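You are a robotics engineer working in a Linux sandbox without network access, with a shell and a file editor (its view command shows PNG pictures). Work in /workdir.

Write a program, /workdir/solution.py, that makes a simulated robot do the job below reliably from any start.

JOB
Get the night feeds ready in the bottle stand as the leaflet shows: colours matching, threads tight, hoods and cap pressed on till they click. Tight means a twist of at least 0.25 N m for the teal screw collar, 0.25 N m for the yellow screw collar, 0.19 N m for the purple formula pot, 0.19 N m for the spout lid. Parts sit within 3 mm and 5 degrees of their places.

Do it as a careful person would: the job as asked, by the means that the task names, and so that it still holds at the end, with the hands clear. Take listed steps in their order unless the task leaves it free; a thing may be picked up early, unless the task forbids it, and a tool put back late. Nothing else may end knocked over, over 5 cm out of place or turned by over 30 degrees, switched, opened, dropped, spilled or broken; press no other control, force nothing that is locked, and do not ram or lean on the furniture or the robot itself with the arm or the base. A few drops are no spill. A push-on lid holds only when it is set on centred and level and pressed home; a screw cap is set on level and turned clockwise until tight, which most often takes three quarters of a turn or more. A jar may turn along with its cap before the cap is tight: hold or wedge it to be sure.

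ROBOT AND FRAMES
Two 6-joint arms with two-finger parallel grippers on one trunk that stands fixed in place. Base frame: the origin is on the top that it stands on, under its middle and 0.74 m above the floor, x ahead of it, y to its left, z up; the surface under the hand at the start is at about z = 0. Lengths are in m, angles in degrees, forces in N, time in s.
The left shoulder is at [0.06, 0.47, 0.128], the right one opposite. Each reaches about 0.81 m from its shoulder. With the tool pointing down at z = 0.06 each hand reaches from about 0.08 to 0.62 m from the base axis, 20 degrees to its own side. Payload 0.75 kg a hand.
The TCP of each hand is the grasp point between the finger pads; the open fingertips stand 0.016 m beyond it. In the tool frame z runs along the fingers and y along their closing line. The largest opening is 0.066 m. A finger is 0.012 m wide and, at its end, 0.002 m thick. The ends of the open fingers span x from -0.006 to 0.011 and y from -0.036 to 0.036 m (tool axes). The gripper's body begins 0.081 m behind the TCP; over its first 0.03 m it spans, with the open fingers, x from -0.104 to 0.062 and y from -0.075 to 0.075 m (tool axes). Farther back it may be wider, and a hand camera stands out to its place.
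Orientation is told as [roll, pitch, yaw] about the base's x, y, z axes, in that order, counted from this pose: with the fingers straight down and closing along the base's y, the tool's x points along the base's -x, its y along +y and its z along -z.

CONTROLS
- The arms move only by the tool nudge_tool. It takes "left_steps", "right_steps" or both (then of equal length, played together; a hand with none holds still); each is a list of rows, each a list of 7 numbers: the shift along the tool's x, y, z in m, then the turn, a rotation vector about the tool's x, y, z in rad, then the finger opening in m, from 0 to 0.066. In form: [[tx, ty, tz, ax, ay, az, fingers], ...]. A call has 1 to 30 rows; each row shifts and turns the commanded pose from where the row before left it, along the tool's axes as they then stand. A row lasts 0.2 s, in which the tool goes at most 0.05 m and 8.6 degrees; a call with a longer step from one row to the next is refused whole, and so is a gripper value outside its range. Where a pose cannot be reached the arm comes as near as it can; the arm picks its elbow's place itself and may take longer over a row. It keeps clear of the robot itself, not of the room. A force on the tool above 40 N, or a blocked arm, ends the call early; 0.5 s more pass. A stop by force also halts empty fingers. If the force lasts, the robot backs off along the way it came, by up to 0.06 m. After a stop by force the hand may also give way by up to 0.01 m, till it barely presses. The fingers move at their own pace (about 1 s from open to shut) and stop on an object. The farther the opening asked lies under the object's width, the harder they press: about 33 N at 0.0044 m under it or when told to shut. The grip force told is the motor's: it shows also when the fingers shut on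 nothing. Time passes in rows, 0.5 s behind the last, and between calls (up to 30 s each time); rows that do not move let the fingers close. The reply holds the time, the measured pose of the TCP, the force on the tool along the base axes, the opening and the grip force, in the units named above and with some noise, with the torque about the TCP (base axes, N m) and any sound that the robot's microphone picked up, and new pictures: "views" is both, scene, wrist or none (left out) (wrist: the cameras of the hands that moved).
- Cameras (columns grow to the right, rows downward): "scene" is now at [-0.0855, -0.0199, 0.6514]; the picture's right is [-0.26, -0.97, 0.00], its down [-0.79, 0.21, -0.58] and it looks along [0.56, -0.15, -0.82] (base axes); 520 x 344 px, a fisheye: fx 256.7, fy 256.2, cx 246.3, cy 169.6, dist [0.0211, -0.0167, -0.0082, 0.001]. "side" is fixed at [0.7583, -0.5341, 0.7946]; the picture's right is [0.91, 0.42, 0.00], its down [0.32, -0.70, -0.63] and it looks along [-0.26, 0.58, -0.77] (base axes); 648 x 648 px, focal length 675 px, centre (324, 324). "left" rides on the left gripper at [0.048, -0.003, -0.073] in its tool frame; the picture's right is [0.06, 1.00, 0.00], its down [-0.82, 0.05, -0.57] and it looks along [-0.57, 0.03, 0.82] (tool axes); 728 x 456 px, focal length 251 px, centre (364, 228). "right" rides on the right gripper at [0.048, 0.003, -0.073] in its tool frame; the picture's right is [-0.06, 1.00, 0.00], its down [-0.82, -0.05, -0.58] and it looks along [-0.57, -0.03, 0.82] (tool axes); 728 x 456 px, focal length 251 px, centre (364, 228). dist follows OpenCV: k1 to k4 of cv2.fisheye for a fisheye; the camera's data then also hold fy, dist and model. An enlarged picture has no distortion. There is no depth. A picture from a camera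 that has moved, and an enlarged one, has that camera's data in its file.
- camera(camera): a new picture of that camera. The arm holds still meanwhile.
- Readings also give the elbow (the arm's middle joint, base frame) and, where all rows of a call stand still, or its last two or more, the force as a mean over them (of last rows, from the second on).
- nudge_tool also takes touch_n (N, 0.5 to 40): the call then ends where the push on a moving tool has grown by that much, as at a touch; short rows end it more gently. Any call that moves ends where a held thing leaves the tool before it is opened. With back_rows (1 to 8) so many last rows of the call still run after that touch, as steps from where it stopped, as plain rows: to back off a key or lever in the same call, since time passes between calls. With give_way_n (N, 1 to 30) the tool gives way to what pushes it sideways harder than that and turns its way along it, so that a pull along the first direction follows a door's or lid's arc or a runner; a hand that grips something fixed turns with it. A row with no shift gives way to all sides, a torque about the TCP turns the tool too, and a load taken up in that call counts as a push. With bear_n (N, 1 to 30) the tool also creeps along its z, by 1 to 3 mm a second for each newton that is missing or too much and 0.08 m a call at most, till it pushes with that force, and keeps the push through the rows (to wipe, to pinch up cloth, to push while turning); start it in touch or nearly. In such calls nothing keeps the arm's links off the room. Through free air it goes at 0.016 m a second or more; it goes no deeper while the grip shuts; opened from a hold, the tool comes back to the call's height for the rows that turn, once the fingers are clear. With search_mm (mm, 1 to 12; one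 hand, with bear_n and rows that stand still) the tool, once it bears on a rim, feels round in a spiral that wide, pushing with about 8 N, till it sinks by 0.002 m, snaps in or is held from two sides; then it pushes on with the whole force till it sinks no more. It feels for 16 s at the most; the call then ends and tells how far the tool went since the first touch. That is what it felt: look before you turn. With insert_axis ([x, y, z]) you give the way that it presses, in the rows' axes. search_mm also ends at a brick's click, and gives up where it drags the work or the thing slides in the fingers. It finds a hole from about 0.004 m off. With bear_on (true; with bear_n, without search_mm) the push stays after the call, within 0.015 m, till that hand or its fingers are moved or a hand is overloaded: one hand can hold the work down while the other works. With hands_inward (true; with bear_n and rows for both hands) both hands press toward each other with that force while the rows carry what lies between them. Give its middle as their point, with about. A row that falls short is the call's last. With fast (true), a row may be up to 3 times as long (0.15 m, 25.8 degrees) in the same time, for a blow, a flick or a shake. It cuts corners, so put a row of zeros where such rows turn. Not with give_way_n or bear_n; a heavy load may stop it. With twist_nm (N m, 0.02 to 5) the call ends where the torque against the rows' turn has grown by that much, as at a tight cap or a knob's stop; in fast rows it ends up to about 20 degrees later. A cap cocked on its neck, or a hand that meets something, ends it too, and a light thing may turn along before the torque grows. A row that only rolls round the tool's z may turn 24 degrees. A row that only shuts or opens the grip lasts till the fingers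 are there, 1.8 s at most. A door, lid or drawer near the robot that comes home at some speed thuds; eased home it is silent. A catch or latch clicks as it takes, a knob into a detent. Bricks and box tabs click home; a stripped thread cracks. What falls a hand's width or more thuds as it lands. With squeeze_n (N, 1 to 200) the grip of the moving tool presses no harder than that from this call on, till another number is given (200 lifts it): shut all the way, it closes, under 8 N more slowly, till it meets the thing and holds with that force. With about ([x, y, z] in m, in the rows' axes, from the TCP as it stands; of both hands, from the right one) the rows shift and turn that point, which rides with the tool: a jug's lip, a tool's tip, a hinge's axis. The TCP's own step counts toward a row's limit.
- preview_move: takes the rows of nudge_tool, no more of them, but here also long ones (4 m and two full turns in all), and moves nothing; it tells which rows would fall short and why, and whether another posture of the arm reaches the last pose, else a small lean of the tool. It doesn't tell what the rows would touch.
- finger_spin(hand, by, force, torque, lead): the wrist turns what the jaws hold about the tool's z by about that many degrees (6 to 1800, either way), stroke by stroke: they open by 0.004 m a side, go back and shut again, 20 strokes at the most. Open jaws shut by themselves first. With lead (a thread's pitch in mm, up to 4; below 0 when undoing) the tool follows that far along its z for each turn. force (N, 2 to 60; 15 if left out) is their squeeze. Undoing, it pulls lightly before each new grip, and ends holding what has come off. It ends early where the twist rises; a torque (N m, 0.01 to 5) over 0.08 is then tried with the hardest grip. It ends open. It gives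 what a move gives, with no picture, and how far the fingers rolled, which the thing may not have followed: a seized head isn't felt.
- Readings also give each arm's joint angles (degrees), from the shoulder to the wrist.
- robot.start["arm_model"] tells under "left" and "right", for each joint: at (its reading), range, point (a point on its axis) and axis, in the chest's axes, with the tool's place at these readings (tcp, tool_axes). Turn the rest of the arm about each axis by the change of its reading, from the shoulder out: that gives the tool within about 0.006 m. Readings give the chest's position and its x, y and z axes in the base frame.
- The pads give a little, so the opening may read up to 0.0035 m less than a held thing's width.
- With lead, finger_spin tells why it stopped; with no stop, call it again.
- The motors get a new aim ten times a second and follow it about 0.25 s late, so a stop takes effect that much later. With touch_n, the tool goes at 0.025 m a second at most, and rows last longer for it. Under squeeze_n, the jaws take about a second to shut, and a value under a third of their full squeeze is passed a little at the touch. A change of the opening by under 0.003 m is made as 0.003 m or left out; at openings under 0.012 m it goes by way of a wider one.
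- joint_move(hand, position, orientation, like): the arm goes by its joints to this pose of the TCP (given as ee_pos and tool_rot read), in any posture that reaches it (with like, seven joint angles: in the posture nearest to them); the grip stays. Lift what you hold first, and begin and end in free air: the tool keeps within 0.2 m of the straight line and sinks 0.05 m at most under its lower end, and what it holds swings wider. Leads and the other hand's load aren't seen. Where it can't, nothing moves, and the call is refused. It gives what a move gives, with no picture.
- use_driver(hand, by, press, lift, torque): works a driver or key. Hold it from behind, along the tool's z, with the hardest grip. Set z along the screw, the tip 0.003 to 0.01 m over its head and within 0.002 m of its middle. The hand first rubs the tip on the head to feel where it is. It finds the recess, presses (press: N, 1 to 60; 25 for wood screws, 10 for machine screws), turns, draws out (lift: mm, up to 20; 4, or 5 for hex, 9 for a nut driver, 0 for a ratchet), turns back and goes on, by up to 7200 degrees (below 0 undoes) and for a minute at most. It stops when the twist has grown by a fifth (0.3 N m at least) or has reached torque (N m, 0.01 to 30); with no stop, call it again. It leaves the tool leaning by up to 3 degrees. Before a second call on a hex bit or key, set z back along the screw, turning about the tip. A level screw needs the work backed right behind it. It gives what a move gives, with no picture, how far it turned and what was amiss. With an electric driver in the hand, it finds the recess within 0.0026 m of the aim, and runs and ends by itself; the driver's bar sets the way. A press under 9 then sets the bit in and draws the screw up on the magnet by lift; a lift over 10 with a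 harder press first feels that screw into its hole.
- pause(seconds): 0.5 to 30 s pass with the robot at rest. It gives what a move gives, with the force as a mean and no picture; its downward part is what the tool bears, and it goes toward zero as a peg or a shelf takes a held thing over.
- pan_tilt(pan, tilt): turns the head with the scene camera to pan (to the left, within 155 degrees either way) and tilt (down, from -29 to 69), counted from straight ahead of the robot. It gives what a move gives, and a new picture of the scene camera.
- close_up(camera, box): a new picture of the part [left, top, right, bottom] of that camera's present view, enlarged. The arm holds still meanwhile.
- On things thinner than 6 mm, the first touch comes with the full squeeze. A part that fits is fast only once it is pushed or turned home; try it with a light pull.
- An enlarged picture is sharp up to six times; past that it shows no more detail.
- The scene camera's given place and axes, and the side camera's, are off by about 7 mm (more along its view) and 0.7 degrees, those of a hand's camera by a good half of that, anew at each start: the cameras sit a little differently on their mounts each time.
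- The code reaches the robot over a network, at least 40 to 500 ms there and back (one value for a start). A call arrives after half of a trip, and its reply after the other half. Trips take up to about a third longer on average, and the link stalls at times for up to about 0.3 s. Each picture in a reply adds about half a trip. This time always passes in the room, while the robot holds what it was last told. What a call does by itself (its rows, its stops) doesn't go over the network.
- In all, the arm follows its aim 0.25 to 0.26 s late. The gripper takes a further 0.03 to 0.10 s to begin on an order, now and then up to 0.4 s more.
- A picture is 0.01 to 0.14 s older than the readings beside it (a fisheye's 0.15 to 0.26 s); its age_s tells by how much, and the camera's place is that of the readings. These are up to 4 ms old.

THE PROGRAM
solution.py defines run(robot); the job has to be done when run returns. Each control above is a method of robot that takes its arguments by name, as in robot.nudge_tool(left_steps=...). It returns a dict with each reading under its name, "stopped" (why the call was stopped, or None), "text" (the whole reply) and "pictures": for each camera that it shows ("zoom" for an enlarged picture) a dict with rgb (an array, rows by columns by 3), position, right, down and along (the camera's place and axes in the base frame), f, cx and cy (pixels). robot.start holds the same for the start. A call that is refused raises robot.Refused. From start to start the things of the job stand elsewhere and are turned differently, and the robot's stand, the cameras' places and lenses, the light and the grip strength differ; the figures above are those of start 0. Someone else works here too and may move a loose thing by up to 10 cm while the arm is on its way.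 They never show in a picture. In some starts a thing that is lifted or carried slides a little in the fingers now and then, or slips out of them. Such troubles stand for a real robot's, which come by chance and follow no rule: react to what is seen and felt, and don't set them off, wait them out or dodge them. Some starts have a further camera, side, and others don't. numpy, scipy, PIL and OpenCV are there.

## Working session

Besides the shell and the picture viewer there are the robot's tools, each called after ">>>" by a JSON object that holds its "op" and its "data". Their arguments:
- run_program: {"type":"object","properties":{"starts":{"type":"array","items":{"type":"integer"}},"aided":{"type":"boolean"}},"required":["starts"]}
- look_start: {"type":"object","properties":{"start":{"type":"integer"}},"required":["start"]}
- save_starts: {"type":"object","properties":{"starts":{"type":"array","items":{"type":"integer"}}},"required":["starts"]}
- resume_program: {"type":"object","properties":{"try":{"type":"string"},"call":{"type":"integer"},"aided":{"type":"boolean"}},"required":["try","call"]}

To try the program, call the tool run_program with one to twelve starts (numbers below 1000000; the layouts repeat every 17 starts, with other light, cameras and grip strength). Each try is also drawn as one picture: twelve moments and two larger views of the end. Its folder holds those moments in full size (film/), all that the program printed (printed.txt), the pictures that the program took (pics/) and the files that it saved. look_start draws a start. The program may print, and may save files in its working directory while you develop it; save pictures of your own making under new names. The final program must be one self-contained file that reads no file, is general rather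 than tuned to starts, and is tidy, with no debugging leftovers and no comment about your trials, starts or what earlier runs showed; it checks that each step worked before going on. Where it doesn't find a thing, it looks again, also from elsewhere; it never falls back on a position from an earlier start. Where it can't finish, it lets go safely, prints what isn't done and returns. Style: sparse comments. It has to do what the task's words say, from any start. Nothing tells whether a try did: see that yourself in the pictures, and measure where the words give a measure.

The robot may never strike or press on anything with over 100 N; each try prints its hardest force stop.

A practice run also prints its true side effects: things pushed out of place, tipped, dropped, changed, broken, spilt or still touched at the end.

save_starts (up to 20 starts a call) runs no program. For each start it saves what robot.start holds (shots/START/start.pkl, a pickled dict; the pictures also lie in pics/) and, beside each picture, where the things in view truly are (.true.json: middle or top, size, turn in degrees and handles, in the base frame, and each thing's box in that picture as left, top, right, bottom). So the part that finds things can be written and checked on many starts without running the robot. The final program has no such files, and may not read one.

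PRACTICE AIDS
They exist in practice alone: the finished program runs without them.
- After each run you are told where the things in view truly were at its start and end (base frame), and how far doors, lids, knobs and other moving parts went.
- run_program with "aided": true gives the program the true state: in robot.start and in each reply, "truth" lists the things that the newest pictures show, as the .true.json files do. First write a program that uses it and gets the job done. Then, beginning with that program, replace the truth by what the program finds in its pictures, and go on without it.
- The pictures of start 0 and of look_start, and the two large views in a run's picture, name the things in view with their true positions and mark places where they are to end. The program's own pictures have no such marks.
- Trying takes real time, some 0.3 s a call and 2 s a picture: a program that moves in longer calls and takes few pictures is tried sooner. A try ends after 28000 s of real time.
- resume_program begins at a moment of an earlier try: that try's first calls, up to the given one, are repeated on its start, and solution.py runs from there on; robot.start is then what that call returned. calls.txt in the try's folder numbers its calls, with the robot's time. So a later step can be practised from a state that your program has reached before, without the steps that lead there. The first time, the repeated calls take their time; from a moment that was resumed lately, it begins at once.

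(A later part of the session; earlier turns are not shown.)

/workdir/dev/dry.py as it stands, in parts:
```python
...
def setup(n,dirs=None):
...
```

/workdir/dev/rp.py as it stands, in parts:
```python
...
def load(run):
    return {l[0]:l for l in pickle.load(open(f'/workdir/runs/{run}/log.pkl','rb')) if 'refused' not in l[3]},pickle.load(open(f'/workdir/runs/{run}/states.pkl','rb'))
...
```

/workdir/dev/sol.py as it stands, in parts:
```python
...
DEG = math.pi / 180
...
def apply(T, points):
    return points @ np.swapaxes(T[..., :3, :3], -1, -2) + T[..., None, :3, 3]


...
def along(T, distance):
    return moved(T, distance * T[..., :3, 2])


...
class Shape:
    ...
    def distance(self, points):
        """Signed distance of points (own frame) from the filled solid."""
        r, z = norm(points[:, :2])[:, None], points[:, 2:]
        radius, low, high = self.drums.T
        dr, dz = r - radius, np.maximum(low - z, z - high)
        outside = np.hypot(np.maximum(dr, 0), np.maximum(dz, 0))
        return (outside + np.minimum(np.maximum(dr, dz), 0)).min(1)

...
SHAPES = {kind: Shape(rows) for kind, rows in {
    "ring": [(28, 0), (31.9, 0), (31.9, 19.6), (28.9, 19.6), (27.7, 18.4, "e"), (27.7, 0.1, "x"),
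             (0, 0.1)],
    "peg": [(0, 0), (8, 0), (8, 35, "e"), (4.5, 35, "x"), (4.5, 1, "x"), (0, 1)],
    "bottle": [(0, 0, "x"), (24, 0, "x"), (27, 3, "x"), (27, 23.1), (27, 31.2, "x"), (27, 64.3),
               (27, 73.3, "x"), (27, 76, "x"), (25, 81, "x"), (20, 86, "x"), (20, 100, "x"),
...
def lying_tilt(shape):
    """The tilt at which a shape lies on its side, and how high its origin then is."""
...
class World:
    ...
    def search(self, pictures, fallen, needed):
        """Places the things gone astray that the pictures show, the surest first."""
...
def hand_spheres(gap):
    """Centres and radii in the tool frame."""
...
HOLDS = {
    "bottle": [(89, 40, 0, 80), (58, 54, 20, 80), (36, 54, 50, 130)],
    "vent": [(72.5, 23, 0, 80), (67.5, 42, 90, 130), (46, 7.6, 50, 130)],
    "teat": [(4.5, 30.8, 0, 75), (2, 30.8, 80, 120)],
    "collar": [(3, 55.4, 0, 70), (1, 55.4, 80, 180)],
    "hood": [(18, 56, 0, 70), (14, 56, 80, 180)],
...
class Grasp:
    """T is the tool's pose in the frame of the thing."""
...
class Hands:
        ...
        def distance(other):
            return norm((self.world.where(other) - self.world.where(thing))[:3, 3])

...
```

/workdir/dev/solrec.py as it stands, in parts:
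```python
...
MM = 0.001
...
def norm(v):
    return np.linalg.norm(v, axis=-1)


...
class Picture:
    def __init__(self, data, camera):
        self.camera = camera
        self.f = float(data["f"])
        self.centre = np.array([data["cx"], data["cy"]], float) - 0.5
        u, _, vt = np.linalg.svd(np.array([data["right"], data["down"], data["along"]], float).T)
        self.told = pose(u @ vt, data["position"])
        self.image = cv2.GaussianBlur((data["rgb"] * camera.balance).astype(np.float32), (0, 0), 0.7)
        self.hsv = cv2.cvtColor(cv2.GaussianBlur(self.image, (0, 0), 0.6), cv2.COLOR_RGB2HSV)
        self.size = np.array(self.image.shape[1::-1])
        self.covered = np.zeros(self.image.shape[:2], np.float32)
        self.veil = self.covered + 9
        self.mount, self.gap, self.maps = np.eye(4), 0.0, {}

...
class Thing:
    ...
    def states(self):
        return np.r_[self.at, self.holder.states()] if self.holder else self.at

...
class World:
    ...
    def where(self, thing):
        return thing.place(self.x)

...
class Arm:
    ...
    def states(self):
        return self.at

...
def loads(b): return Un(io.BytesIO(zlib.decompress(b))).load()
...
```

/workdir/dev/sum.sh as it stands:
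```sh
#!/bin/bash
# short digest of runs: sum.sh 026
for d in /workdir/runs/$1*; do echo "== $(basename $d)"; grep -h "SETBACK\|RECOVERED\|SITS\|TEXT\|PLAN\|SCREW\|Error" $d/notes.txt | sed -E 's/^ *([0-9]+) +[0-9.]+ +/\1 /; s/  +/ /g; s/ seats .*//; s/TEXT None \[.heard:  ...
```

```bash
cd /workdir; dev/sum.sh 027
```

```text
== 027_start12
35 RECOVERED astray []|35:bottle r35 w40 24|=[1.3 -0.5 0.3] 0|66:bottle l50 w40 21|=[0.1 -0.5 0.1] 0|93:bottle l35 w40 25|114:vent r55 w23 19|114:vent r60 w23 19|114:vent r60 w23 19|114:vent r55 w23 19|114:vent r55 w23 19|=[-0.0 0.6 31.6] 0.9|144:vent r60 w23 19|=[0.1 0.4 31.6] 0.1|172:teat r35 w31 21|172:teat r35 w31 11|172:teat r35 w31 11|172:teat r25 w31 22|172:teat r35 w31 21|=[-0.2 -0.0 69.9] 0.4|201:teat r35 w31 11|=[0.1 -0.1 70.3] 0.3|229:collar l30 w55 20|=[-0.0 0.5 94.2] 0.7|SCREW 33.0 [l80, 202), r35, 75)] 120|373:bottle l35 w54 24|=[0.1 -0.5 0.0] 0.1|398:bottle r40 w54 22|421:collar l30 w55 20|=[0.1 0.0 94.1] 0.4|SCREW 33.0 [r80, 68), l35, 315)] 120|572:bottle r35 w55 24|=[0.4 0.1 -0.2] 0.2|599:hood l45 w56 17|=[-0.1 -0.3 12.4] 1.3|639 <snap>|642:hood l35 w56 22|=[0.0 0.2 11.8] 1|678 <snap>|681:base pot r30 w54 22|705:top pot l25 w54 23|=[0.2 -1.5 38.0] 0.2|SCREW 27.0 [l60, 232), r35, 90)] 82|866:lid l30 w21 24|=[-0.5 0.6 46.4] 0.2|SCREW 32.0 [l60, 217), r35, 82)] 90|1014:base pot l40 w21 21|=[-0.4 0.1 -0.3] 0.2|1045:cap l25 w28 21|=[0.1 0.1 30.0] 0.7|1081 <snap>|1089 RECOVERED astray []
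== 027_start2
26 RECOVERED astray []|26:bottle r35 w40 24|=[1.1 -0.7 0.2] 0|53:bottle r35 w40 stop 20|74:bottle l35 w40 25|=[0.4 0.8 0.2] 0|99:bottle l35 w40 25|121:vent r60 w23 19|121:vent r90 w42 4|121:vent r90 w42 4|121:vent r60 w23 19|121:vent r60 w23 19|=[-1.1 -0.5 31.7] 0.4|149:vent r100 w42 3|=[0.2 0.6 32.2] 0.9|188:teat r30 w31 21|188:teat r25 w31 22|188:teat r35 w31 21|188:teat r30 w31 22|188:teat r30 w31 21|=[1.4 -0.6 69.6] 1.2|215:teat r25 w31 22|=[0.5 -0.9 69.9] 0.6|238:collar l25 w55 19|=[-0.4 0.5 94.0] 0.8|SCREW 32.0 [l60, 225), r35, 90)] 90|394:bottle l35 w55 24|=[0.3 0.3 0.1] 0.1|425:bottle r40 w54 20|455:collar l30 w55 20|=[0.4 0.2 94.7] 0.6|SCREW 33.0 [r80, 90), l35, 330)] 120|611:bottle r35 w55 24|=[-0.4 0.7 -0.2] 0.1|636:hood l45 w56 14|=[0.5 -0.7 11.5] 0.7|677 <snap>|680:hood l35 w56 21|=[0.4 -0.6 11.6] 1.3|718 <snap>|721:base pot r30 w54 22|745:top pot l30 w54 22|=[0.4 -1.4 38.1] 0.4|SCREW 26.0 [r60, 82), l35, 307)] 82|907:lid l25 w21 24|=[0.2 0.5 46.8] 0.8|SCREW 31.0 [r60, 75), l35, 300)] 82|1063:base pot l40 w21 22|=[1.3 -1.8 -0.7] 1.2|1094:cap l25 w28 21|=[-0.6 -0.8 29.4] 0.4|1127 <snap>|1136 RECOVERED astray []
== 027_start6
26 RECOVERED astray []|26:bottle r35 w40 24|=[-0.2 -0.9 0.3] 0.1|55:bottle r30 w40 stop 20|78:bottle l35 w40 25|=[-0.6 0.9 0.0] 0.1|104:bottle l35 w40 24|125:vent r80 w23 flip 13|125:vent r35 w23 24|125:vent r35 w23 24|125:vent r80 w23 flip 15|125:vent r35 w23 24|=[-0.9 0.1 32.5] 0.3|150:vent r80 w23 flip 15|158 TEXT stopped in row 1 (right hand): the held thing left the tool; the commanded pose is now the measured one ['stopped in row 1 (right hand): the |158 SETBACK ('yellow', 'vent') the right arm stopped in row 1 (right hand): the held thing left the tool|165 RECOVERED astray []|165:vent r80 w23 flip 14|=[0.1 0.1 31.9] 1.4|191:teat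 r30 w31 21|191:teat r30 w31 22|191:teat r30 w31 22|191:teat r25 w31 22|191:teat r30 w31 22|=[0.2 -1.2 68.9] 2.2|215:teat r25 w31 22|=[-0.5 -0.2 70.0] 0.1|238:collar l25 w55 19|=[-0.4 0.3 94.3] 1|SCREW 33.0 [r80, 105), l35, 345)] 120|394:bottle l35 w55 23|=[-0.1 -0.4 -0.0] 0.2|426:bottle r35 w54 22|452:collar l30 w55 20|=[-0.1 -0.2 94.0] 0.7|SCREW 33.0 [r80, 82), l35, 322)] 120|603:bottle r35 w55 24|=[-0.5 -0.2 -0.2] 0|635:hood l25 w56 stop 16|661:hood r35 w56 21|=[0.5 0.5 12.5] 2.2|699 <snap>|702:hood l35 w56 22|=[0.4 -0.1 11.6] 0.7|738 <snap>|741:base pot r35 w54 22|766:top pot l25 w54 22|=[-1.2 -1.0 37.5] 0.4|SCREW 26.0 [r60, 7), l35, 232)] 90|930:lid l25 w21 24|=[0.2 -0.3 46.3] 0.5|SCREW 31.0 [r60, 0), l35, 225)] 82|1085:base pot l25 w21 20|=[0.4 0.6 0.3] 0.3|1119:cap l25 w28 19|=[-0.1 -0.4 29.4] 0.6|1163 <snap>|1171 RECOVERED astray []
== 027_start7
38 RECOVERED astray ['teal bottle']|38:bottle r35 w40 24|=[0.6 0.4 0.1] 0.1|64:bottle r30 w40 stop 20|74 TEXT stopped in row 6 (right hand): the held thing left the tool; the commanded pose is now the measured one ['stopped in row 6 (right hand): the h|74 SETBACK ('yellow', 'start') the right arm stopped in row 6 (right hand): the held thing left the tool|81 RECOVERED astray []|81:bottle r30 w40 stop 20|84 SETBACK ('yellow', 'start') the yellow bottle is not where it was|89 RECOVERED astray []|89:bottle r40 w40 flip stop 21|92 SETBACK ('yellow', 'start') the yellow bottle is not where it was|97 RECOVERED astray []|97:bottle r25 w40 stop 24|119:bottle l30 w40 28|=[-0.2 0.8 -0.1] 0.2|148:bottle l35 w40 25|171:vent r55 w8 stop 12|171:vent r60 w23 19|171:vent r65 w23 19|171:vent r55 w8 stop 12|171:vent r65 w23 19|=[0.5 0.3 31.6] 0.3|205:vent r55 w8 stop 12|220 SETBACK ('yellow', 'vent') the blue vent slipped out|227 RECOVERED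 astray []|227:vent r35 w23 21|239 SETBACK ('yellow', 'vent') the fingers did not close on the blue vent|246 RECOVERED astray []|246:vent r65 w8 stop 7|285:vent r35 w23 24|=[-0.2 0.2 31.9] 0.4|315:teat r35 w31 21|315:teat r25 w31 22|315:teat r35 w31 21|315:teat r25 w31 22|315:teat r35 w31 21|=[0.3 0.0 70.3] 0.3|342:teat r25 w31 22|=[2.7 -0.8 69.5] 1.5|370:collar l25 w55 19|=[0.3 0.2 94.0] 1.3|SCREW 33.0 [r80, 142), l35, 30)] 120|514:bottle l35 w55 24|=[0.4 0.8 -0.2] 0.3|543:bottle r40 w54 22|566:collar l30 w55 20|=[0.4 0.2 94.3] 0.2|SCREW 33.0 [r80, 82), l35, 322)] 120|711:bottle r35 w55 24|=[1.1 0.6 -0.5] 0|741:hood l45 w56 13|=[0.3 -1.6 11.6] 1.4|788 <snap>|791:hood l35 w56 21|=[0.3 0.0 11.9] 0.6|827 <snap>|830:base pot r35 w54 22|854:top pot l20 w54 22|=[-1.4 -0.6 38.2] 0.4|SCREW 27.0 [l60, 158), r35, 7)] 75|1020:lid l25 w21 24|=[1.0 0.1 46.7] 0.3|SCREW 32.0 [r60, 7), l35, 232)] 90|1154:base pot l40 w21 21|=[-1.1 0.7 0.1] 0.5|1182:cap l25 w28 20|=[-0.2 0.0 29.7] 0.2|1218 <snap>|1226 RECOVERED astray []
```

View /workdir/runs/027_start7/film.png

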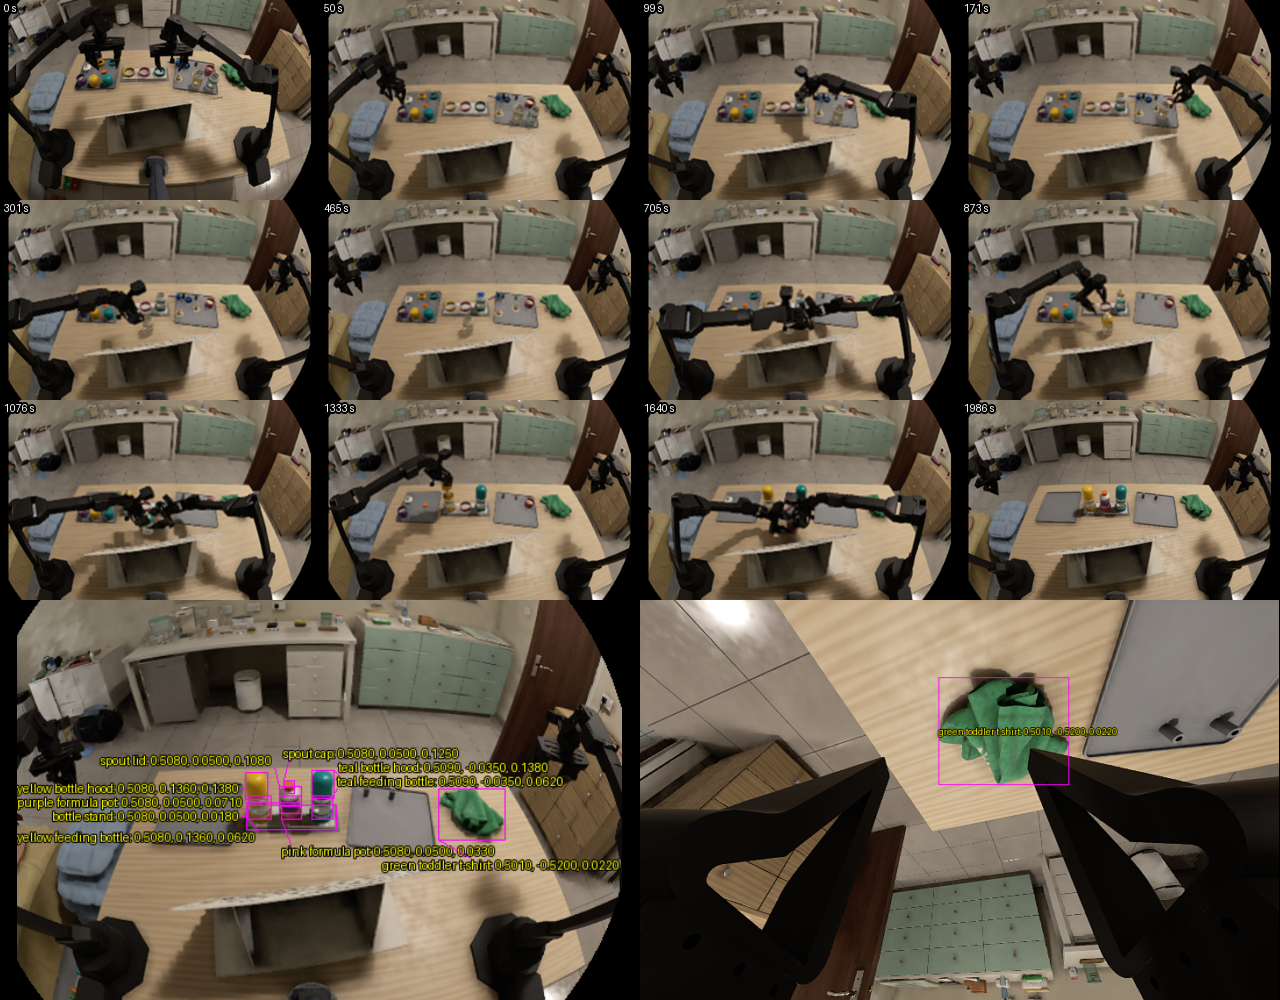

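```bash
cd /workdir && cat > dev/n.sh <<'E'
#!/bin/bash
# n.sh RUN from to [width]: notes between two call numbers, without trims
awk -v a=$2 -v b=$3 '$1>=a && $1<=b' /workdir/runs/$1/notes.txt | grep -v " trim \|SNAP" | sed -E 's/^ *([0-9]+) +[0-9.]+ +/\1 /; s/  +/ /g' | cut -c1-${4:-130} | head -${5:-60}
E
cat > dev/tq.py <<'E'
import sys,glob,re
for d in sorted(glob.glob(f'/workdir/runs/{sys.argv[1]}*')):
    out=[];cur=None
    for l in open(d+'/notes.txt'):
        if 'SCREW' in l: cur=dict(n=l.split()[4],t=0,s=[],z=None); out.append(cur)
        elif 'PLAN' in l or 'SETBACK' in l: cur=None
        elif cur and 'stroke' in l:
            p=l.split(); cur['t']-=int(p[3]); cur['s'].append((p[-3],p[-2]))
        elif cur and 'look' in l and (m:=re.search(r'true\[.*?, .*?, (\d+)\]',l)): cur['z']=m[1]
    print(d[-11:],' | '.join(f"{c['n']} {c['t']} z{c['z']} "+' '.join(f'{a}/{b}' for a,b in c['s'][-3:-1]) for c in out))
E
python dev/tq.py 027; python dev/tq.py 026; dev/n.sh 027_start7 74 97 150; dev/n.sh 027_start7 205 246 150
```

```text
027_start12 collar 719 z97 -0.1/0.42 -0.37/0.73 | collar 726 z97 0.38/-0.04 0.36/-0.35 | top 722 z59 -0.17/0.44 -0.31/0.49 | lid 712 z95 -0.24/0.52 -0.28/0.69
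/027_start2 collar 726 z97 -0.15/0.26 -0.31/0.53 | collar 733 z97 0.42/-0.29 0.55/-0.31 | top 721 z59 0.43/-0.16 0.45/-0.17 | lid 715 z95 0.42/-0.2 0.42/-0.17
/027_start6 collar 718 z97 0.27/-0.07 0.41/-0.2 | collar 731 z97 0.26/-0.31 0.57/-0.33 | top 730 z59 0.19/-0.17 0.43/-0.25 | lid 717 z95 0.44/-0.18 0.44/-0.17
/027_start7 collar 720 z97 0.33/-0.02 0.39/-0.12 | collar 724 z97 0.38/-0.05 0.51/-0.32 | top 717 z59 -0.18/0.42 -0.3/0.46 | lid 659 z96 0.18/-0.02 0.22/-0.12
/026_start1 collar 722 z97 0.4/-0.07 0.56/-0.27 | top 720 z59 0.46/-0.22 0.53/-0.23 | lid 712 z95 0.5/-0.25 0.48/-0.26
/026_start2 collar 0 zNone  | collar 0 zNone  | collar 0 zNone  | collar 0 zNone  | collar 0 zNone 
/026_start3 collar 732 z97 0.3/-0.1 0.51/-0.23 | collar 737 z97 0.38/-0.2 0.63/-0.37 | top 707 z59 0.27/-0.16 0.37/-0.14 | lid 726 z95 0.47/-0.27 0.44/-0.26
/026_start4 collar 732 z97 0.22/-0.18 0.42/-0.27 | collar 723 z97 0.55/-0.26 0.52/-0.33 | top 723 z59 0.44/-0.21 0.47/-0.25 | lid 719 z95 0.5/-0.26 0.5/-0.28
74 TEXT stopped in row 6 (right hand): the held thing left the tool; the commanded pose is now the measured one ['stopped in row 6 (right hand): the h
74 SETBACK ('yellow', 'start') the right arm stopped in row 6 (right hand): the held thing left the tool
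75 grip 0.06 {} 0.0601 0.0
81 RECOVERED astray [] seats [('teal bottle', 'teal ring')]
81 bottle s0.75/116 t0.0 true[423, -229, 54] err[-4.4 -13.4 0.0] T0 y118 | ring UNSEEN s0.85/27 t0.1 [506.1 121.8 22.4]
81 PLAN yellow bottle right 30 w40 stop 20.0
84 look bottle UNSEEN s0.03/101 t0.0 true[445, -263, 54] err[-26.5 20.6 0.0] T0 y124 | ring UNSEEN s0.00/0 t0.1 [506.0 121.8 22.4] MISSED yellow bottl
84 SETBACK ('yellow', 'start') the yellow bottle is not where it was
89 RECOVERED astray [] seats [('teal bottle', 'teal ring')]
89 bottle s0.79/108 t0.1 true[445, -263, 54] err[-5.9 -13.8 0.2] T0 y124 | ring UNSEEN s0.85/27 t0.1 [506.0 121.7 22.4]
89 PLAN yellow bottle right 40 w40 flip stop 21.0
92 look bottle UNSEEN s0.00/72 t0.1 true[445, -263, 54] err[-6.0 -13.7 0.2] T0 y124 | ring UNSEEN s0.85/27 t0.1 [506.0 121.6 22.4] MISSED yellow bottl
92 SETBACK ('yellow', 'start') the yellow bottle is not where it was
97 RECOVERED astray [] seats [('teal bottle', 'teal ring')]
97 bottle s0.79/108 t0.6 true[445, -263, 54] err[-6.6 -13.4 0.4] T0 y124 | ring UNSEEN s0.85/28 t0.2 [505.3 121.9 22.4]
97 PLAN yellow bottle right 25 w40 stop 24.0
205 look vent s0.75/46 t0.2 true[508, -34, 85] err[-3.8 -13.4 -0.9] T0 y129 | bottle s0.81/62 t0.1 true[508, -34, 62] err[-4.0 -13.7 -0.1] T0 y79 
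205 SITS blue vent [0.5 0.3 31.6] 0.3
205 PLAN blue vent right 55 w8 stop 12.0
209 look vent s0.84/110 t71.5 true[593, -124, 16] err[-5.9 -13.4 -0.6] T72 y-32 | bottle UNSEEN s0.82/50 t0.0 true[365, 32, 50] err[-4.0 -12.5 0.4] T0
210 glide 28.5 left [-0.2 1.3 -1.0] f [-12.7 -8.9 1.5]
211 look vent s0.85/102 t71.5 true[594, -123, 15] err[-6.7 -14.4 0.3] T72 y-32 | bottle UNSEEN s0.82/50 t0.0 true[365, 32, 50] err[-4.0 -12.5 0.4] T0 
212 glide 31.3 left [-14.6 6.5 -32.0] f [-11.6 -9.1 19.4]
213 look vent UNSEEN s0.54/109 t71.5 true[608, -118, 15] err[-20.6 -19.4 0.3] T72 y-39 | bottle UNSEEN s0.82/50 t0.0 true[365, 32, 50] err[-4.0 -12.5 
218 grip 0 {'squeeze_n': 15} 0.0086 13.5
219 glide 30.0 left [7.8 -9.1 2.4] f [-0.2 -0.2 -5.5]
220 look vent s0.74/59 t69.8 true[611, -116, 15] err[-14.2 -17.6 32.2] T72 y-27 | bottle UNSEEN s0.82/50 t0.0 true[365, 32, 50] err[-4.0 -12.5 0.4] T0
220 SETBACK ('yellow', 'vent') the blue vent slipped out
221 grip 0.02052 {} 0.0211 0.0
227 RECOVERED astray [] seats [('teal bottle', 'teal ring'), ('blue vent', 'teal bottle')]
227 bottle UNSEEN s0.79/140 t0.0 true[365, 32, 50] err[-4.1 -12.6 0.4] T0 y86 | vent s0.80/96 t72.5 true[611, -116, 15] err[-5.6 -13.7 0.4] T72 y-27
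227 PLAN blue vent right 35 w23 21.0
230 look vent s0.86/104 t72.3 true[611, -116, 15] err[-4.6 -14.1 -0.7] T72 y-27 | bottle UNSEEN s0.79/140 t0.0 true[365, 32, 50] err[-4.1 -12.6 0.4] T
231 glide 21.3 left [6.7 -4.8 12.9] f [-13.0 -5.1 1.4]
232 look vent s0.85/126 t72.3 true[611, -116, 15] err[-4.6 -14.2 -0.8] T72 y-27 | bottle UNSEEN s0.79/140 t0.0 true[365, 32, 50] err[-4.1 -12.6 0.5] T
234 glide 29.5 left [3.6 -3.3 9.3] f [-13.2 -5.7 1.5]
235 look vent UNSEEN s0.16/141 t72.3 true[595, -121, 16] err[11.5 -9.2 -1.8] T72 y6 | bottle UNSEEN s0.79/140 t0.0 true[365, 32, 50] err[-4.1 -12.6 0.
239 grip 0.012 {'squeeze_n': 15} 0.03 15.0
239 SETBACK ('yellow', 'vent') the fingers did not close on the blue vent
240 grip 0.043 {} 0.0429 0.0
246 RECOVERED astray [] seats [('teal bottle', 'teal ring'), ('blue vent', 'teal bottle')]
246 bottle UNSEEN s0.79/140 t0.0 true[365, 32, 50] err[-4.2 -12.6 0.5] T0 y86 | vent s0.74/92 t71.9 true[593, -122, 15] err[-3.4 -14.5 -1.8] T72 y11
246 PLAN blue vent right 65 w8 stop 7.0
```

```bash
cd /workdir && dev/n.sh 027_start7 1133 1152 110; cd dev; python - <<'P'
import pickle,numpy as np
np.set_printoptions(precision=1,suppress=True,linewidth=200)
log=pickle.load(open('/workdir/runs/027_start7/log.pkl','rb'))
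for l in log:
    if l[0] in list(range(206,220))+list(range(228,236)) and l[1]!='camera':
        r=l[3]; k=[x for x in r if 'right' in x and 'angles' in x][0]
        print(l[0],l[1],len(l[2].get('right_steps',[])),r[k],r['right_ee_pos'],r['right_ft_force'],r['time_s'])
P
```

```text
1133 stroke -15 off [-0.3 1.6 -0.2] f [1.1 -2.3 0.1] 0.03 0.04 0.0519
1134 stroke -15 off [0.8 0.3 0.3] f [4.0 -7.8 2.6] 0.11 -0.03 0.0519
1135 stroke -15 off [0.3 -0.1 -0.4] f [-5.1 5.3 5.0] 0.14 -0.07 0.0519
1136 stroke -15 off [0.6 0.0 -0.2] f [-6.4 5.4 7.0] 0.17 -0.07 0.0519
1137 stroke -15 off [0.2 0.1 -0.1] f [-5.7 4.1 6.6] 0.17 0.03 0.0519
1138 stroke -15 off [0.3 -0.0 -0.0] f [-4.3 2.1 7.4] 0.18 -0.02 0.0519
1140 grip 0.066 {} 0.0659 0.0
1142 look lid s0.82/161 t1.5 true[358, 14, 96] err[-3.8 -11.9 0.7] T1 y125 | pot s0.75/49 t1.3 true[359, 14, 2
1143 grip 0.0 {'squeeze_n': 200} 0.0523 32.7
1144 stroke -14 off [0.7 1.6 0.3] f [3.3 -9.3 1.9] 0.22 -0.12 0.0519
1145 stroke -15 off [1.2 1.2 0.3] f [4.1 -8.0 2.8] 0.61 -0.47 0.0523
1147 grip 0.066 {} 0.0659 0.0
1148 look lid s0.83/165 t1.3 true[359, 15, 96] err[-4.1 -12.5 0.4] T1 y95 | pot s0.85/55 t1.1 true[359, 14, 21
1149 glide 60.0 left [0.3 0.9 2.3] f [5.2 -7.8 -0.8]
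1150 look lid s0.86/108 t1.3 true[359, 15, 96] err[-4.0 -12.5 0.3] T1 y95 | pot s0.85/49 t1.1 true[359, 14, 21
1151 grip 0.066 {} 0.0659 0.0
1152 look lid s0.65/81 t0.2 true[359, 14, 96] err[-2.3 -11.3 -0.1] T0 y95 | pot s0.77/160 t0.0 true[359, 14, 2
206 joint_move 0 [27.0, 22.2, 0.0, 95.7, 82.0, 42.0, -106.2] [0.4953, -0.0995, 0.1569] [-5.2, -2.8, -1.7] 371.4
207 nudge_tool 30 [42.6, 23.6, 0.0, 73.2, -23.9, 56.7, 114.3] [0.5205, -0.1387, 0.1788] [-8.9, -8.6, -2.8] 378.0
208 nudge_tool 12 [32.3, 38.2, 0.0, 62.9, -0.4, 57.9, 143.6] [0.5664, -0.1516, 0.0822] [-10.4, -7.1, -0.1] 380.9
210 nudge_tool 5 [32.3, 42.0, 0.0, 60.9, -0.6, 56.2, 143.7] [0.5751, -0.146, 0.0569] [-11.4, -9.5, 1.4] 382.8
212 nudge_tool 7 [31.2, 44.3, 0.0, 57.2, -0.6, 53.8, 143.4] [0.5994, -0.1456, 0.06] [-9.3, -7.4, 18.7] 385.1
214 nudge_tool 9 [31.6, 44.7, 0.0, 56.4, -0.6, 55.3, 142.9] [0.5955, -0.1424, 0.0588] [-11.3, -10.2, 19.8] 387.8
215 nudge_tool 9 [31.6, 44.4, 0.0, 57.2, -0.5, 54.3, 142.9] [0.5956, -0.1425, 0.0582] [-6.6, -7.0, 22.9] 390.1
216 nudge_tool 8 [31.6, 44.3, 0.0, 57.6, -0.5, 54.0, 143.1] [0.5948, -0.1421, 0.0573] [-0.3, -4.1, 26.4] 392.3
217 nudge_tool 8 [31.7, 44.8, 0.0, 56.6, -0.6, 55.2, 143.4] [0.5942, -0.1417, 0.0566] [-8.2, -9.5, 23.5] 394.5
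218 nudge_tool 1 [31.8, 44.9, 0.0, 56.5, -0.4, 54.9, 143.3] [0.5945, -0.1399, 0.056] [-10.3, -8.9, 21.8] 400.1
219 nudge_tool 7 [32.8, 43.5, 0.0, 53.7, -0.1, 59.5, 143.4] [0.5865, -0.1309, 0.0836] [-0.8, -0.7, -5.9] 402.0
228 joint_move 0 [-14.8, -15.1, 0.0, 97.1, -0.2, 88.4, 0.0] [0.3595, -0.5498, 0.2781] [-0.7, 0.0, 0.2] 416.4
229 nudge_tool 24 [17.8, 40.0, 0.0, 67.7, 38.2, 57.6, 106.4] [0.5862, -0.1916, 0.0694] [-12.3, -5.2, -0.1] 421.7
231 nudge_tool 5 [19.6, 44.0, 0.0, 65.4, 38.4, 55.2, 107.3] [0.5904, -0.1735, 0.0441] [-13.7, -4.8, 2.4] 423.6
233 nudge_tool 5 [18.7, 44.0, 0.0, 63.2, 38.1, 57.3, 106.7] [0.5966, -0.179, 0.0556] [-7.1, -3.1, -3.1] 425.5
234 nudge_tool 7 [21.0, 47.9, 0.0, 61.9, 38.2, 53.3, 108.3] [0.5981, -0.1576, 0.0239] [-13.4, -6.2, 0.9] 427.5
```

```bash
cd /workdir/dev && cat > yaw.py <<'E'
import pickle,sys,numpy as np,glob
pairs={'spout lid':'purple formula pot','purple formula pot':'pink formula pot','teal screw collar':'teal feeding bottle','yellow screw collar':'yellow feeding bottle'}
for d in sorted(glob.glob(f'/workdir/runs/{sys.argv[1]}*')):
    log=pickle.load(open(d+'/log.pkl','rb')); last={}; S={k:[] for k in pairs}
    for l in log:
        tr={t['name']:t for t in l[3].get('truth') or []}; 
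        for a,b in pairs.items():
            if a in tr and b in tr and np.hypot(*(np.array(tr[a]['centre'])-tr[b]['centre'])[:2])<.005: S[a].append((l[0],tr[a]['yaw']-tr[b]['yaw'],(tr[a]['centre'][2]-tr[b]['centre'][2])*1000))
    out=[]
    for a,s in S.items():
        if not s: continue
        s=np.array(s); s=s[s[:,2]<s[-1,2]+7.5]; y=np.degrees(np.unwrap(np.radians(s[:,1]))); out.append(f'{a[:6]} {y[0]-y[-1]:.0f} max {y[0]-y.min():.0f} dz {s[0,2]:.1f}->{s[-1,2]:.1f}')
        if len(sys.argv)>2 and a=='spout lid': print(np.c_[s[:,0],y,s[:,2]].round(1).tolist()[:30])
    print(d[-11:],' | '.join(out))
E
python yaw.py 027; python yaw.py 026; python yaw.py 027_start7 x
```

```text
027_start12 spout  719 max 720 dz 40.0->36.0 | purple 721 max 722 dz 42.0->38.0 | teal s 726 max 726 dz 53.0->47.0 | yellow 726 max 727 dz 54.0->47.0
/027_start2 spout  720 max 720 dz 41.0->36.0 | purple 719 max 720 dz 42.0->38.0 | teal s 727 max 728 dz 54.0->47.0 | yellow 725 max 725 dz 54.0->47.0
/027_start6 spout  720 max 721 dz 40.0->36.0 | purple 720 max 720 dz 42.0->38.0 | teal s 728 max 728 dz 54.0->47.0 | yellow 723 max 724 dz 54.0->47.0
/027_start7 spout  665 max 665 dz 40.0->37.0 | purple 719 max 720 dz 42.0->38.0 | teal s 723 max 723 dz 54.0->47.0 | yellow 728 max 728 dz 54.0->47.0
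/026_start1 spout  719 max 719 dz 40.0->36.0 | purple 720 max 720 dz 42.0->38.0 | yellow 728 max 728 dz 53.0->47.0
/026_start2 teal s 0 max 0 dz 54.0->53.0
/026_start3 spout  720 max 720 dz 40.0->36.0 | purple 721 max 721 dz 42.0->38.0 | teal s 728 max 729 dz 54.0->47.0 | yellow 738 max 739 dz 54.0->47.0
/026_start4 spout  719 max 720 dz 40.0->36.0 | purple 720 max 720 dz 42.0->38.0 | teal s 730 max 730 dz 54.0->47.0 | yellow 741 max 742 dz 54.0->47.0
[[1039.0, -1.0, 40.0], [1040.0, -1.0, 40.0], [1041.0, -1.0, 40.0], [1042.0, -1.0, 40.0], [1043.0, -1.0, 40.0], [1044.0, -1.0, 40.0], [1045.0, -1.0, 40.0], [1046.0, -1.0, 40.0], [1047.0, -1.0, 40.0], [1048.0, -1.0, 40.0], [1049.0, -1.0, 40.0], [1050.0, -1.0, 40.0], [1051.0, -1.0, 40.0], [1052.0, -1.0, 40.0], [1053.0, -1.0, 40.0], [1054.0, -1.0, 40.0], [1055.0, -1.0, 41.0], [1056.0, -1.0, 40.0], [1057.0, -1.0, 40.0], [1058.0, -1.0, 40.0], [1059.0, -1.0, 41.0], [1060.0, -1.0, 41.0], [1061.0, -1.0, 41.0], [1062.0, -1.0, 41.0], [1063.0, -1.0, 41.0], [1064.0, -1.0, 41.0], [1065.0, -1.0, 41.0], [1066.0, -16.0, 40.0], [1067.0, -31.0, 39.0], [1068.0, -46.0, 40.0]]
/027_start7 spout  665 max 665 dz 40.0->37.0 | purple 719 max 720 dz 42.0->38.0 | teal s 723 max 723 dz 54.0->47.0 | yellow 728 max 728 dz 54.0->47.0
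```

```bash
cd /workdir/dev && cat > ramp.py <<'E'
import pickle,sys,numpy as np,glob
pairs={'spout lid':'purple formula pot','purple formula pot':'pink formula pot','teal screw collar':'teal feeding bottle','yellow screw collar':'yellow feeding bottle'}
for d in sorted(glob.glob(f'/workdir/runs/{sys.argv[1]}*')):
    log=pickle.load(open(d+'/log.pkl','rb')); S={k:[] for k in pairs}
    strokes={int(l.split()[0]) for l in open(d+'/notes.txt') if ' stroke -' in l}
    for l in log:
        r=l[3]; tr={t['name']:t for t in r.get('truth') or []}
        for a,b in pairs.items():
            if a in tr and b in tr and np.hypot(*(np.array(tr[a]['centre'])-tr[b]['centre'])[:2])<.005:
                S[a].append((l[0],tr[a]['yaw']-tr[b]['yaw'],(tr[a]['centre'][2]-tr[b]['centre'][2])*1000,r.get('left_wrist_torque',[0]*3)[2],r.get('right_wrist_torque',[0]*3)[2],'left_steps' in l[2]))
    for a,s in S.items():
        if not s: continue
        s=np.array(s); s=s[s[:,2]<s[-1,2]+7.5]; y=np.degrees(np.unwrap(np.radians(s[:,1]))); y=y[0]-y
        i=np.nonzero(y>y.max()-12)[0][0]; rows=[k for k in range(i-2,min(i+22,len(y))) if s[k,0] in strokes][:int(sys.argv[2])]
        print(d[-7:],a[:6],' '.join(f'{y[k]:.0f}:{s[k,3 if s[k,5] else 4]*100:.0f}/{-s[k,4 if s[k,5] else 3]*100:.0f}' for k in rows))
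E
python ramp.py 027 12; python ramp.py 026 12
```

```text
start12 spout  704:35/19 708:43/21 712:52/24 716:69/28 719:60/34
start12 purple 704:29/13 708:37/9 712:34/13 716:46/19 720:44/17 721:49/31 721:46/35
start12 teal s 709:19/-10 713:26/-6 717:25/3 721:38/4 723:36/35 726:62/46
start12 yellow 709:21/-1 713:16/-3 717:24/-4 719:42/10 723:73/37 726:96/61
_start2 spout  704:32/8 708:39/18 712:42/20 716:42/17 720:83/47
_start2 purple 702:21/12 706:29/19 709:34/18 713:43/16 718:45/17 719:86/49
_start2 teal s 711:21/-4 715:27/3 719:25/-0 722:35/28 723:42/29 725:55/31 728:83/51
_start2 yellow 708:18/-9 712:21/6 716:22/-7 719:26/15 722:53/31 725:84/49
_start6 spout  705:34/7 709:38/16 713:44/18 717:44/17 720:49/37
_start6 purple 702:31/-1 706:32/6 710:43/19 714:46/15 717:49/20 717:19/17 719:43/25 720:91/52
_start6 teal s 710:19/-1 714:21/-0 718:24/2 722:30/2 723:26/31 725:57/33 728:77/51
_start6 yellow 705:15/-4 709:12/-5 713:17/-3 716:27/7 720:41/20 723:72/43
_start7 spout  649:22/12 665:61/47
_start7 purple 704:33/15 708:40/15 712:42/18 716:46/30 720:73/38
_start7 teal s 706:22/-6 710:18/-6 714:18/-5 718:38/5 720:51/32 723:73/54
_start7 yellow 709:23/-4 713:19/-2 717:20/-0 721:33/2 724:39/12 728:75/42
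_start1 spout  703:49/29 707:44/26 711:50/25 715:48/26 719:47/33
_start1 purple 704:37/12 708:39/13 712:45/21 716:46/22 720:53/23 720:89/55
_start1 yellow 711:16/-3 715:19/4 719:24/-0 721:40/7 725:56/27 727:77/52
_start2 teal s 
_start3 spout  705:35/12 708:40/12 712:46/12 715:52/17 717:47/27 718:44/26 720:86/44
_start3 purple 704:27/16 708:37/14 712:44/33
_start3 teal s 710:20/-7 714:22/-10 718:21/-7 722:33/1 725:42/21 726:55/29 727:31/22 727:38/20 727:63/37
_start3 yellow 720:16/-2 724:19/-1 728:17/12 732:30/10 735:51/23 739:80/46
_start4 spout  704:33/14 708:36/11 712:42/17 716:50/26 720:50/28 720:99/65
_start4 purple 703:12/12 707:39/14 709:41/10 713:47/9 715:44/21 720:47/25 720:74/42
_start4 teal s 712:15/1 715:19/4 721:30/13 725:59/29 727:55/26 728:52/33 730:67/49
_start4 yellow 730:13/13 734:22/18 738:42/27 741:65/42
```

```bash
cd /workdir/dev && cat > pegs.py <<'E'
import pickle,glob,sys
from solrec import *
import solrec as S
import dry
class R: truth=[]; n=0; t=0
S.REC=R
for d in sorted(glob.glob(f'/workdir/runs/{sys.argv[1]}*')):
    n=int(d.split('start')[-1])%17; st=pickle.load(open(d+'/states.pkl','rb')); j,H,D=dry.setup(n); true=np.array([j.world.where(p)[:2,3] for p in D['peg']])
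    ring=j.world.where(D['pink ring'])[:2,3]; out=[]
    for k in ('teal-start-0','teal-vent-0','teal-teat-0'):
        if k not in st: continue
        w=loads(st[k][1]).world; off=w.where(w.things[1])[:2,3]-ring
        out.append([(round(norm(true+off-w.where(t)[:2,3]).min()/MM),round(t.score,2)) if t.T is not None else None for t in w.things if t.kind=='peg'])
    print(d[-11:],out)
E
python pegs.py 02[567] 2>&1 | sed 's/np.float64//g; s/np.float32//g'; ls /workdir/runs/027_start7/pics | sed -n 9,30p | grep png
```

```text
/025_start0 [[(5, 1.0), (2, (0.81))], [(6, 1.0), (3, (0.81))], [(3, 1.0), (1, (0.81))]]
025_start15 [[(4, 1.0), (3, 1.0)], [(6, 1.0), (5, 1.0)]]
/026_start1 [[(1, 1.0), (2, (0.81))]]
/026_start2 [[(1, (0.79)), (4, (0.77))], [(1, (0.79)), (3, (0.77))], [(1, (0.79)), (4, (0.77))]]
/026_start3 [[(7, 1.0), (2, (0.8))], [(8, 1.0), (1, (0.8))], [(2, 1.0), (1, (0.8))]]
/026_start4 [[(2, 1.0), (203, (0.55))], [(3, 1.0), (202, (0.55))], [(0, 1.0), (202, (0.55))]]
027_start12 [[(2, (0.78)), (2, (0.77))], [(2, (0.78)), (4, (0.77))], [(2, (0.78)), (2, (0.77))]]
/027_start2 [[(1, (0.8)), (5, (0.77))], [(0, (0.8)), (3, (0.77))], [(0, (0.8)), (1, (0.77))]]
/027_start6 [[(1, 1.0), (3, (0.78))], [(3, 1.0), (3, (0.78))], [(2, 1.0), (2, (0.78))]]
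/027_start7 [[(7, (0.78)), (5, (0.78))], [(7, (0.78)), (2, (0.78))], [(2, (0.78)), (3, (0.78))]]
007_scene.png
008_zoom.png
009_zoom.png
010_zoom.png
014_right.png
015_right.png
019_right.png
022_right.png
026_right.png
032_left.png
033_left.png
```

```bash
cd /workdir/dev && python v.py 027_start7 211 213 92 1142 2>&1 | tail -5 | cut -c1-200
```

```text
(no output)
```

View /workdir/dev/m.png

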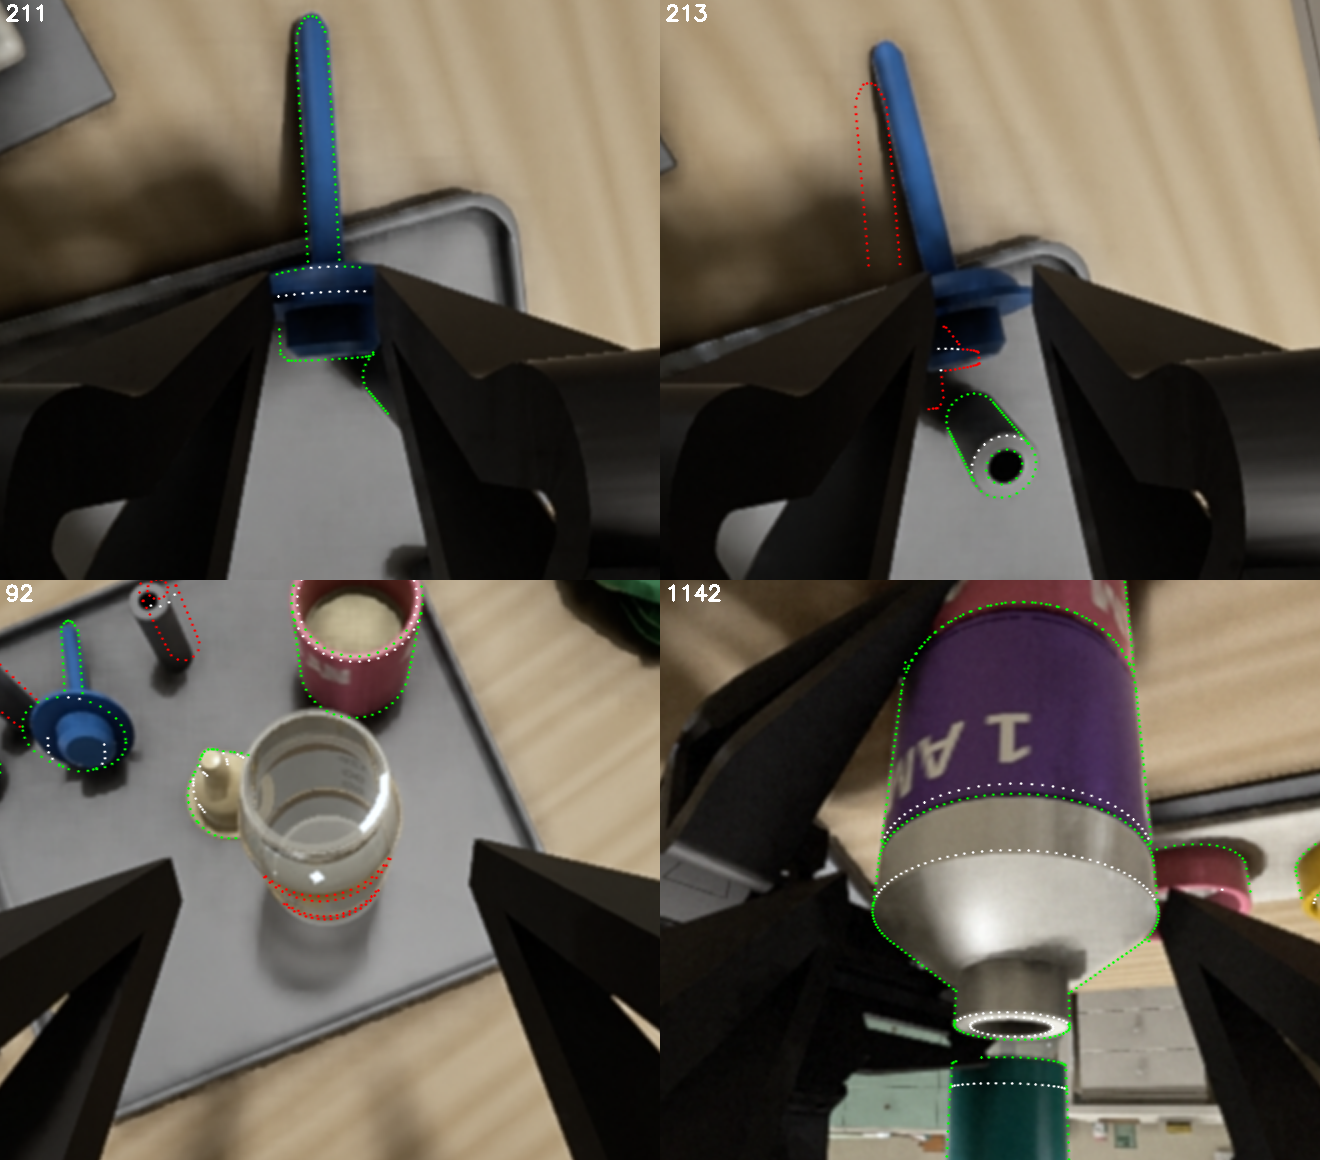

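```bash
cd /workdir/dev && cat > selfc.py <<'E'
from sol import *
for kind,hs in HOLDS.items():
    for low,width,a0,a1 in hs:
        out=[]
        for a in [a for a in range(a0,a1+1,5) if a<=80 or a%10==0]:
            r=[]
            for fl in (0,1):
                g=Grasp(low*MM,width*MM,a*DEG,fl); S=SHAPES[kind]
                c=hand_spheres(g.width); shut=(S.distance(apply(g.T,c[:,:3]))-c[:,3]).min()
                o=hand_spheres(g.opening); op=min((S.distance(apply(along(g.T,-d),o[:,:3]))-o[:,3]).min() for d in np.arange(0,.06,.004))
                r.append((shut/MM,op/MM))
            r=np.min(r,0)
            if r[0]<-.3 or r[1]<3: out.append(f'{a}:{r[0]:.0f}/{r[1]:.0f}')
        print(kind,low,width,*out)
E
python selfc.py
```

```text
bottle 89 40
bottle 58 54
bottle 36 54
vent 72.5 23 0:0/2 5:0/2 10:0/2 15:0/2 20:0/2 25:0/2 30:0/2 35:0/2 40:0/2 45:0/2 50:0/2 55:0/2 60:1/2 65:1/2 70:1/2 75:-0/2 80:-2/2
vent 67.5 42
vent 46 7.6 50:-5/-5 55:-6/-5 60:-8/-5 65:-6/-4 70:-5/-3 75:-4/-3 80:-2/-2 90:0/1
teat 4.5 30.8
teat 2 30.8 80:-3/5 90:-4/5 100:-3/5 110:-3/5 120:-4/5
collar 3 55.4
collar 1 55.4
hood 18 56
hood 14 56
base pot 22 54
top pot 34 54
top pot 18 54
lid 9.5 54
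lid 31.5 20.8 0:0/2 5:0/3 10:0/3 15:0/3 20:0/3 25:0/2 30:0/2 35:0/2 40:0/2 45:0/2 50:0/2
lid 8 54
cap 5 28
cap 3 28
```

```bash
cd /workdir/dev && sed -e 's/for kind,hs in HOLDS.items():/for kind,hs in {"vent":[(z,7.6,50,130) for z in (24,28,32,36,40)],"teat":[(-2,42,80,130),(28,11,60,130)]}.items():/' selfc.py > selfc2.py && python selfc2.py; rm selfc2.py; python - <<'P'
from sol import *
for k,s in SHAPES.items(): t,h=lying_tilt(s); print(k,round(t/DEG),round(h/MM,1),end='; ')
P
```

```text
vent 24 7.6 50:-1/3
vent 28 7.6 50:-3/1 55:-0/3
vent 32 7.6 50:-6/-1 55:-3/1 60:-1/2
vent 36 7.6 50:-7/-3 55:-5/-1 60:-4/0 65:-2/2
vent 40 7.6 50:-7/-5 55:-6/-3 60:-5/-2 65:-4/-1 70:-3/1 75:-1/2
teat -2 42
teat 28 11 70:-0/5 75:-1/5 80:-1/4 90:-2/4 100:-4/3 110:-5/2 120:-5/1 130:-7/0
ring 90 31.9; peg 90 8.0; bottle 90 27.0; vent 75 2.6; teat 115 20.2; collar 120 30.6; hood 90 28.0; base pot 90 27.0; top pot 90 27.0; lid 120 32.5; cap 90 14.0; 
```

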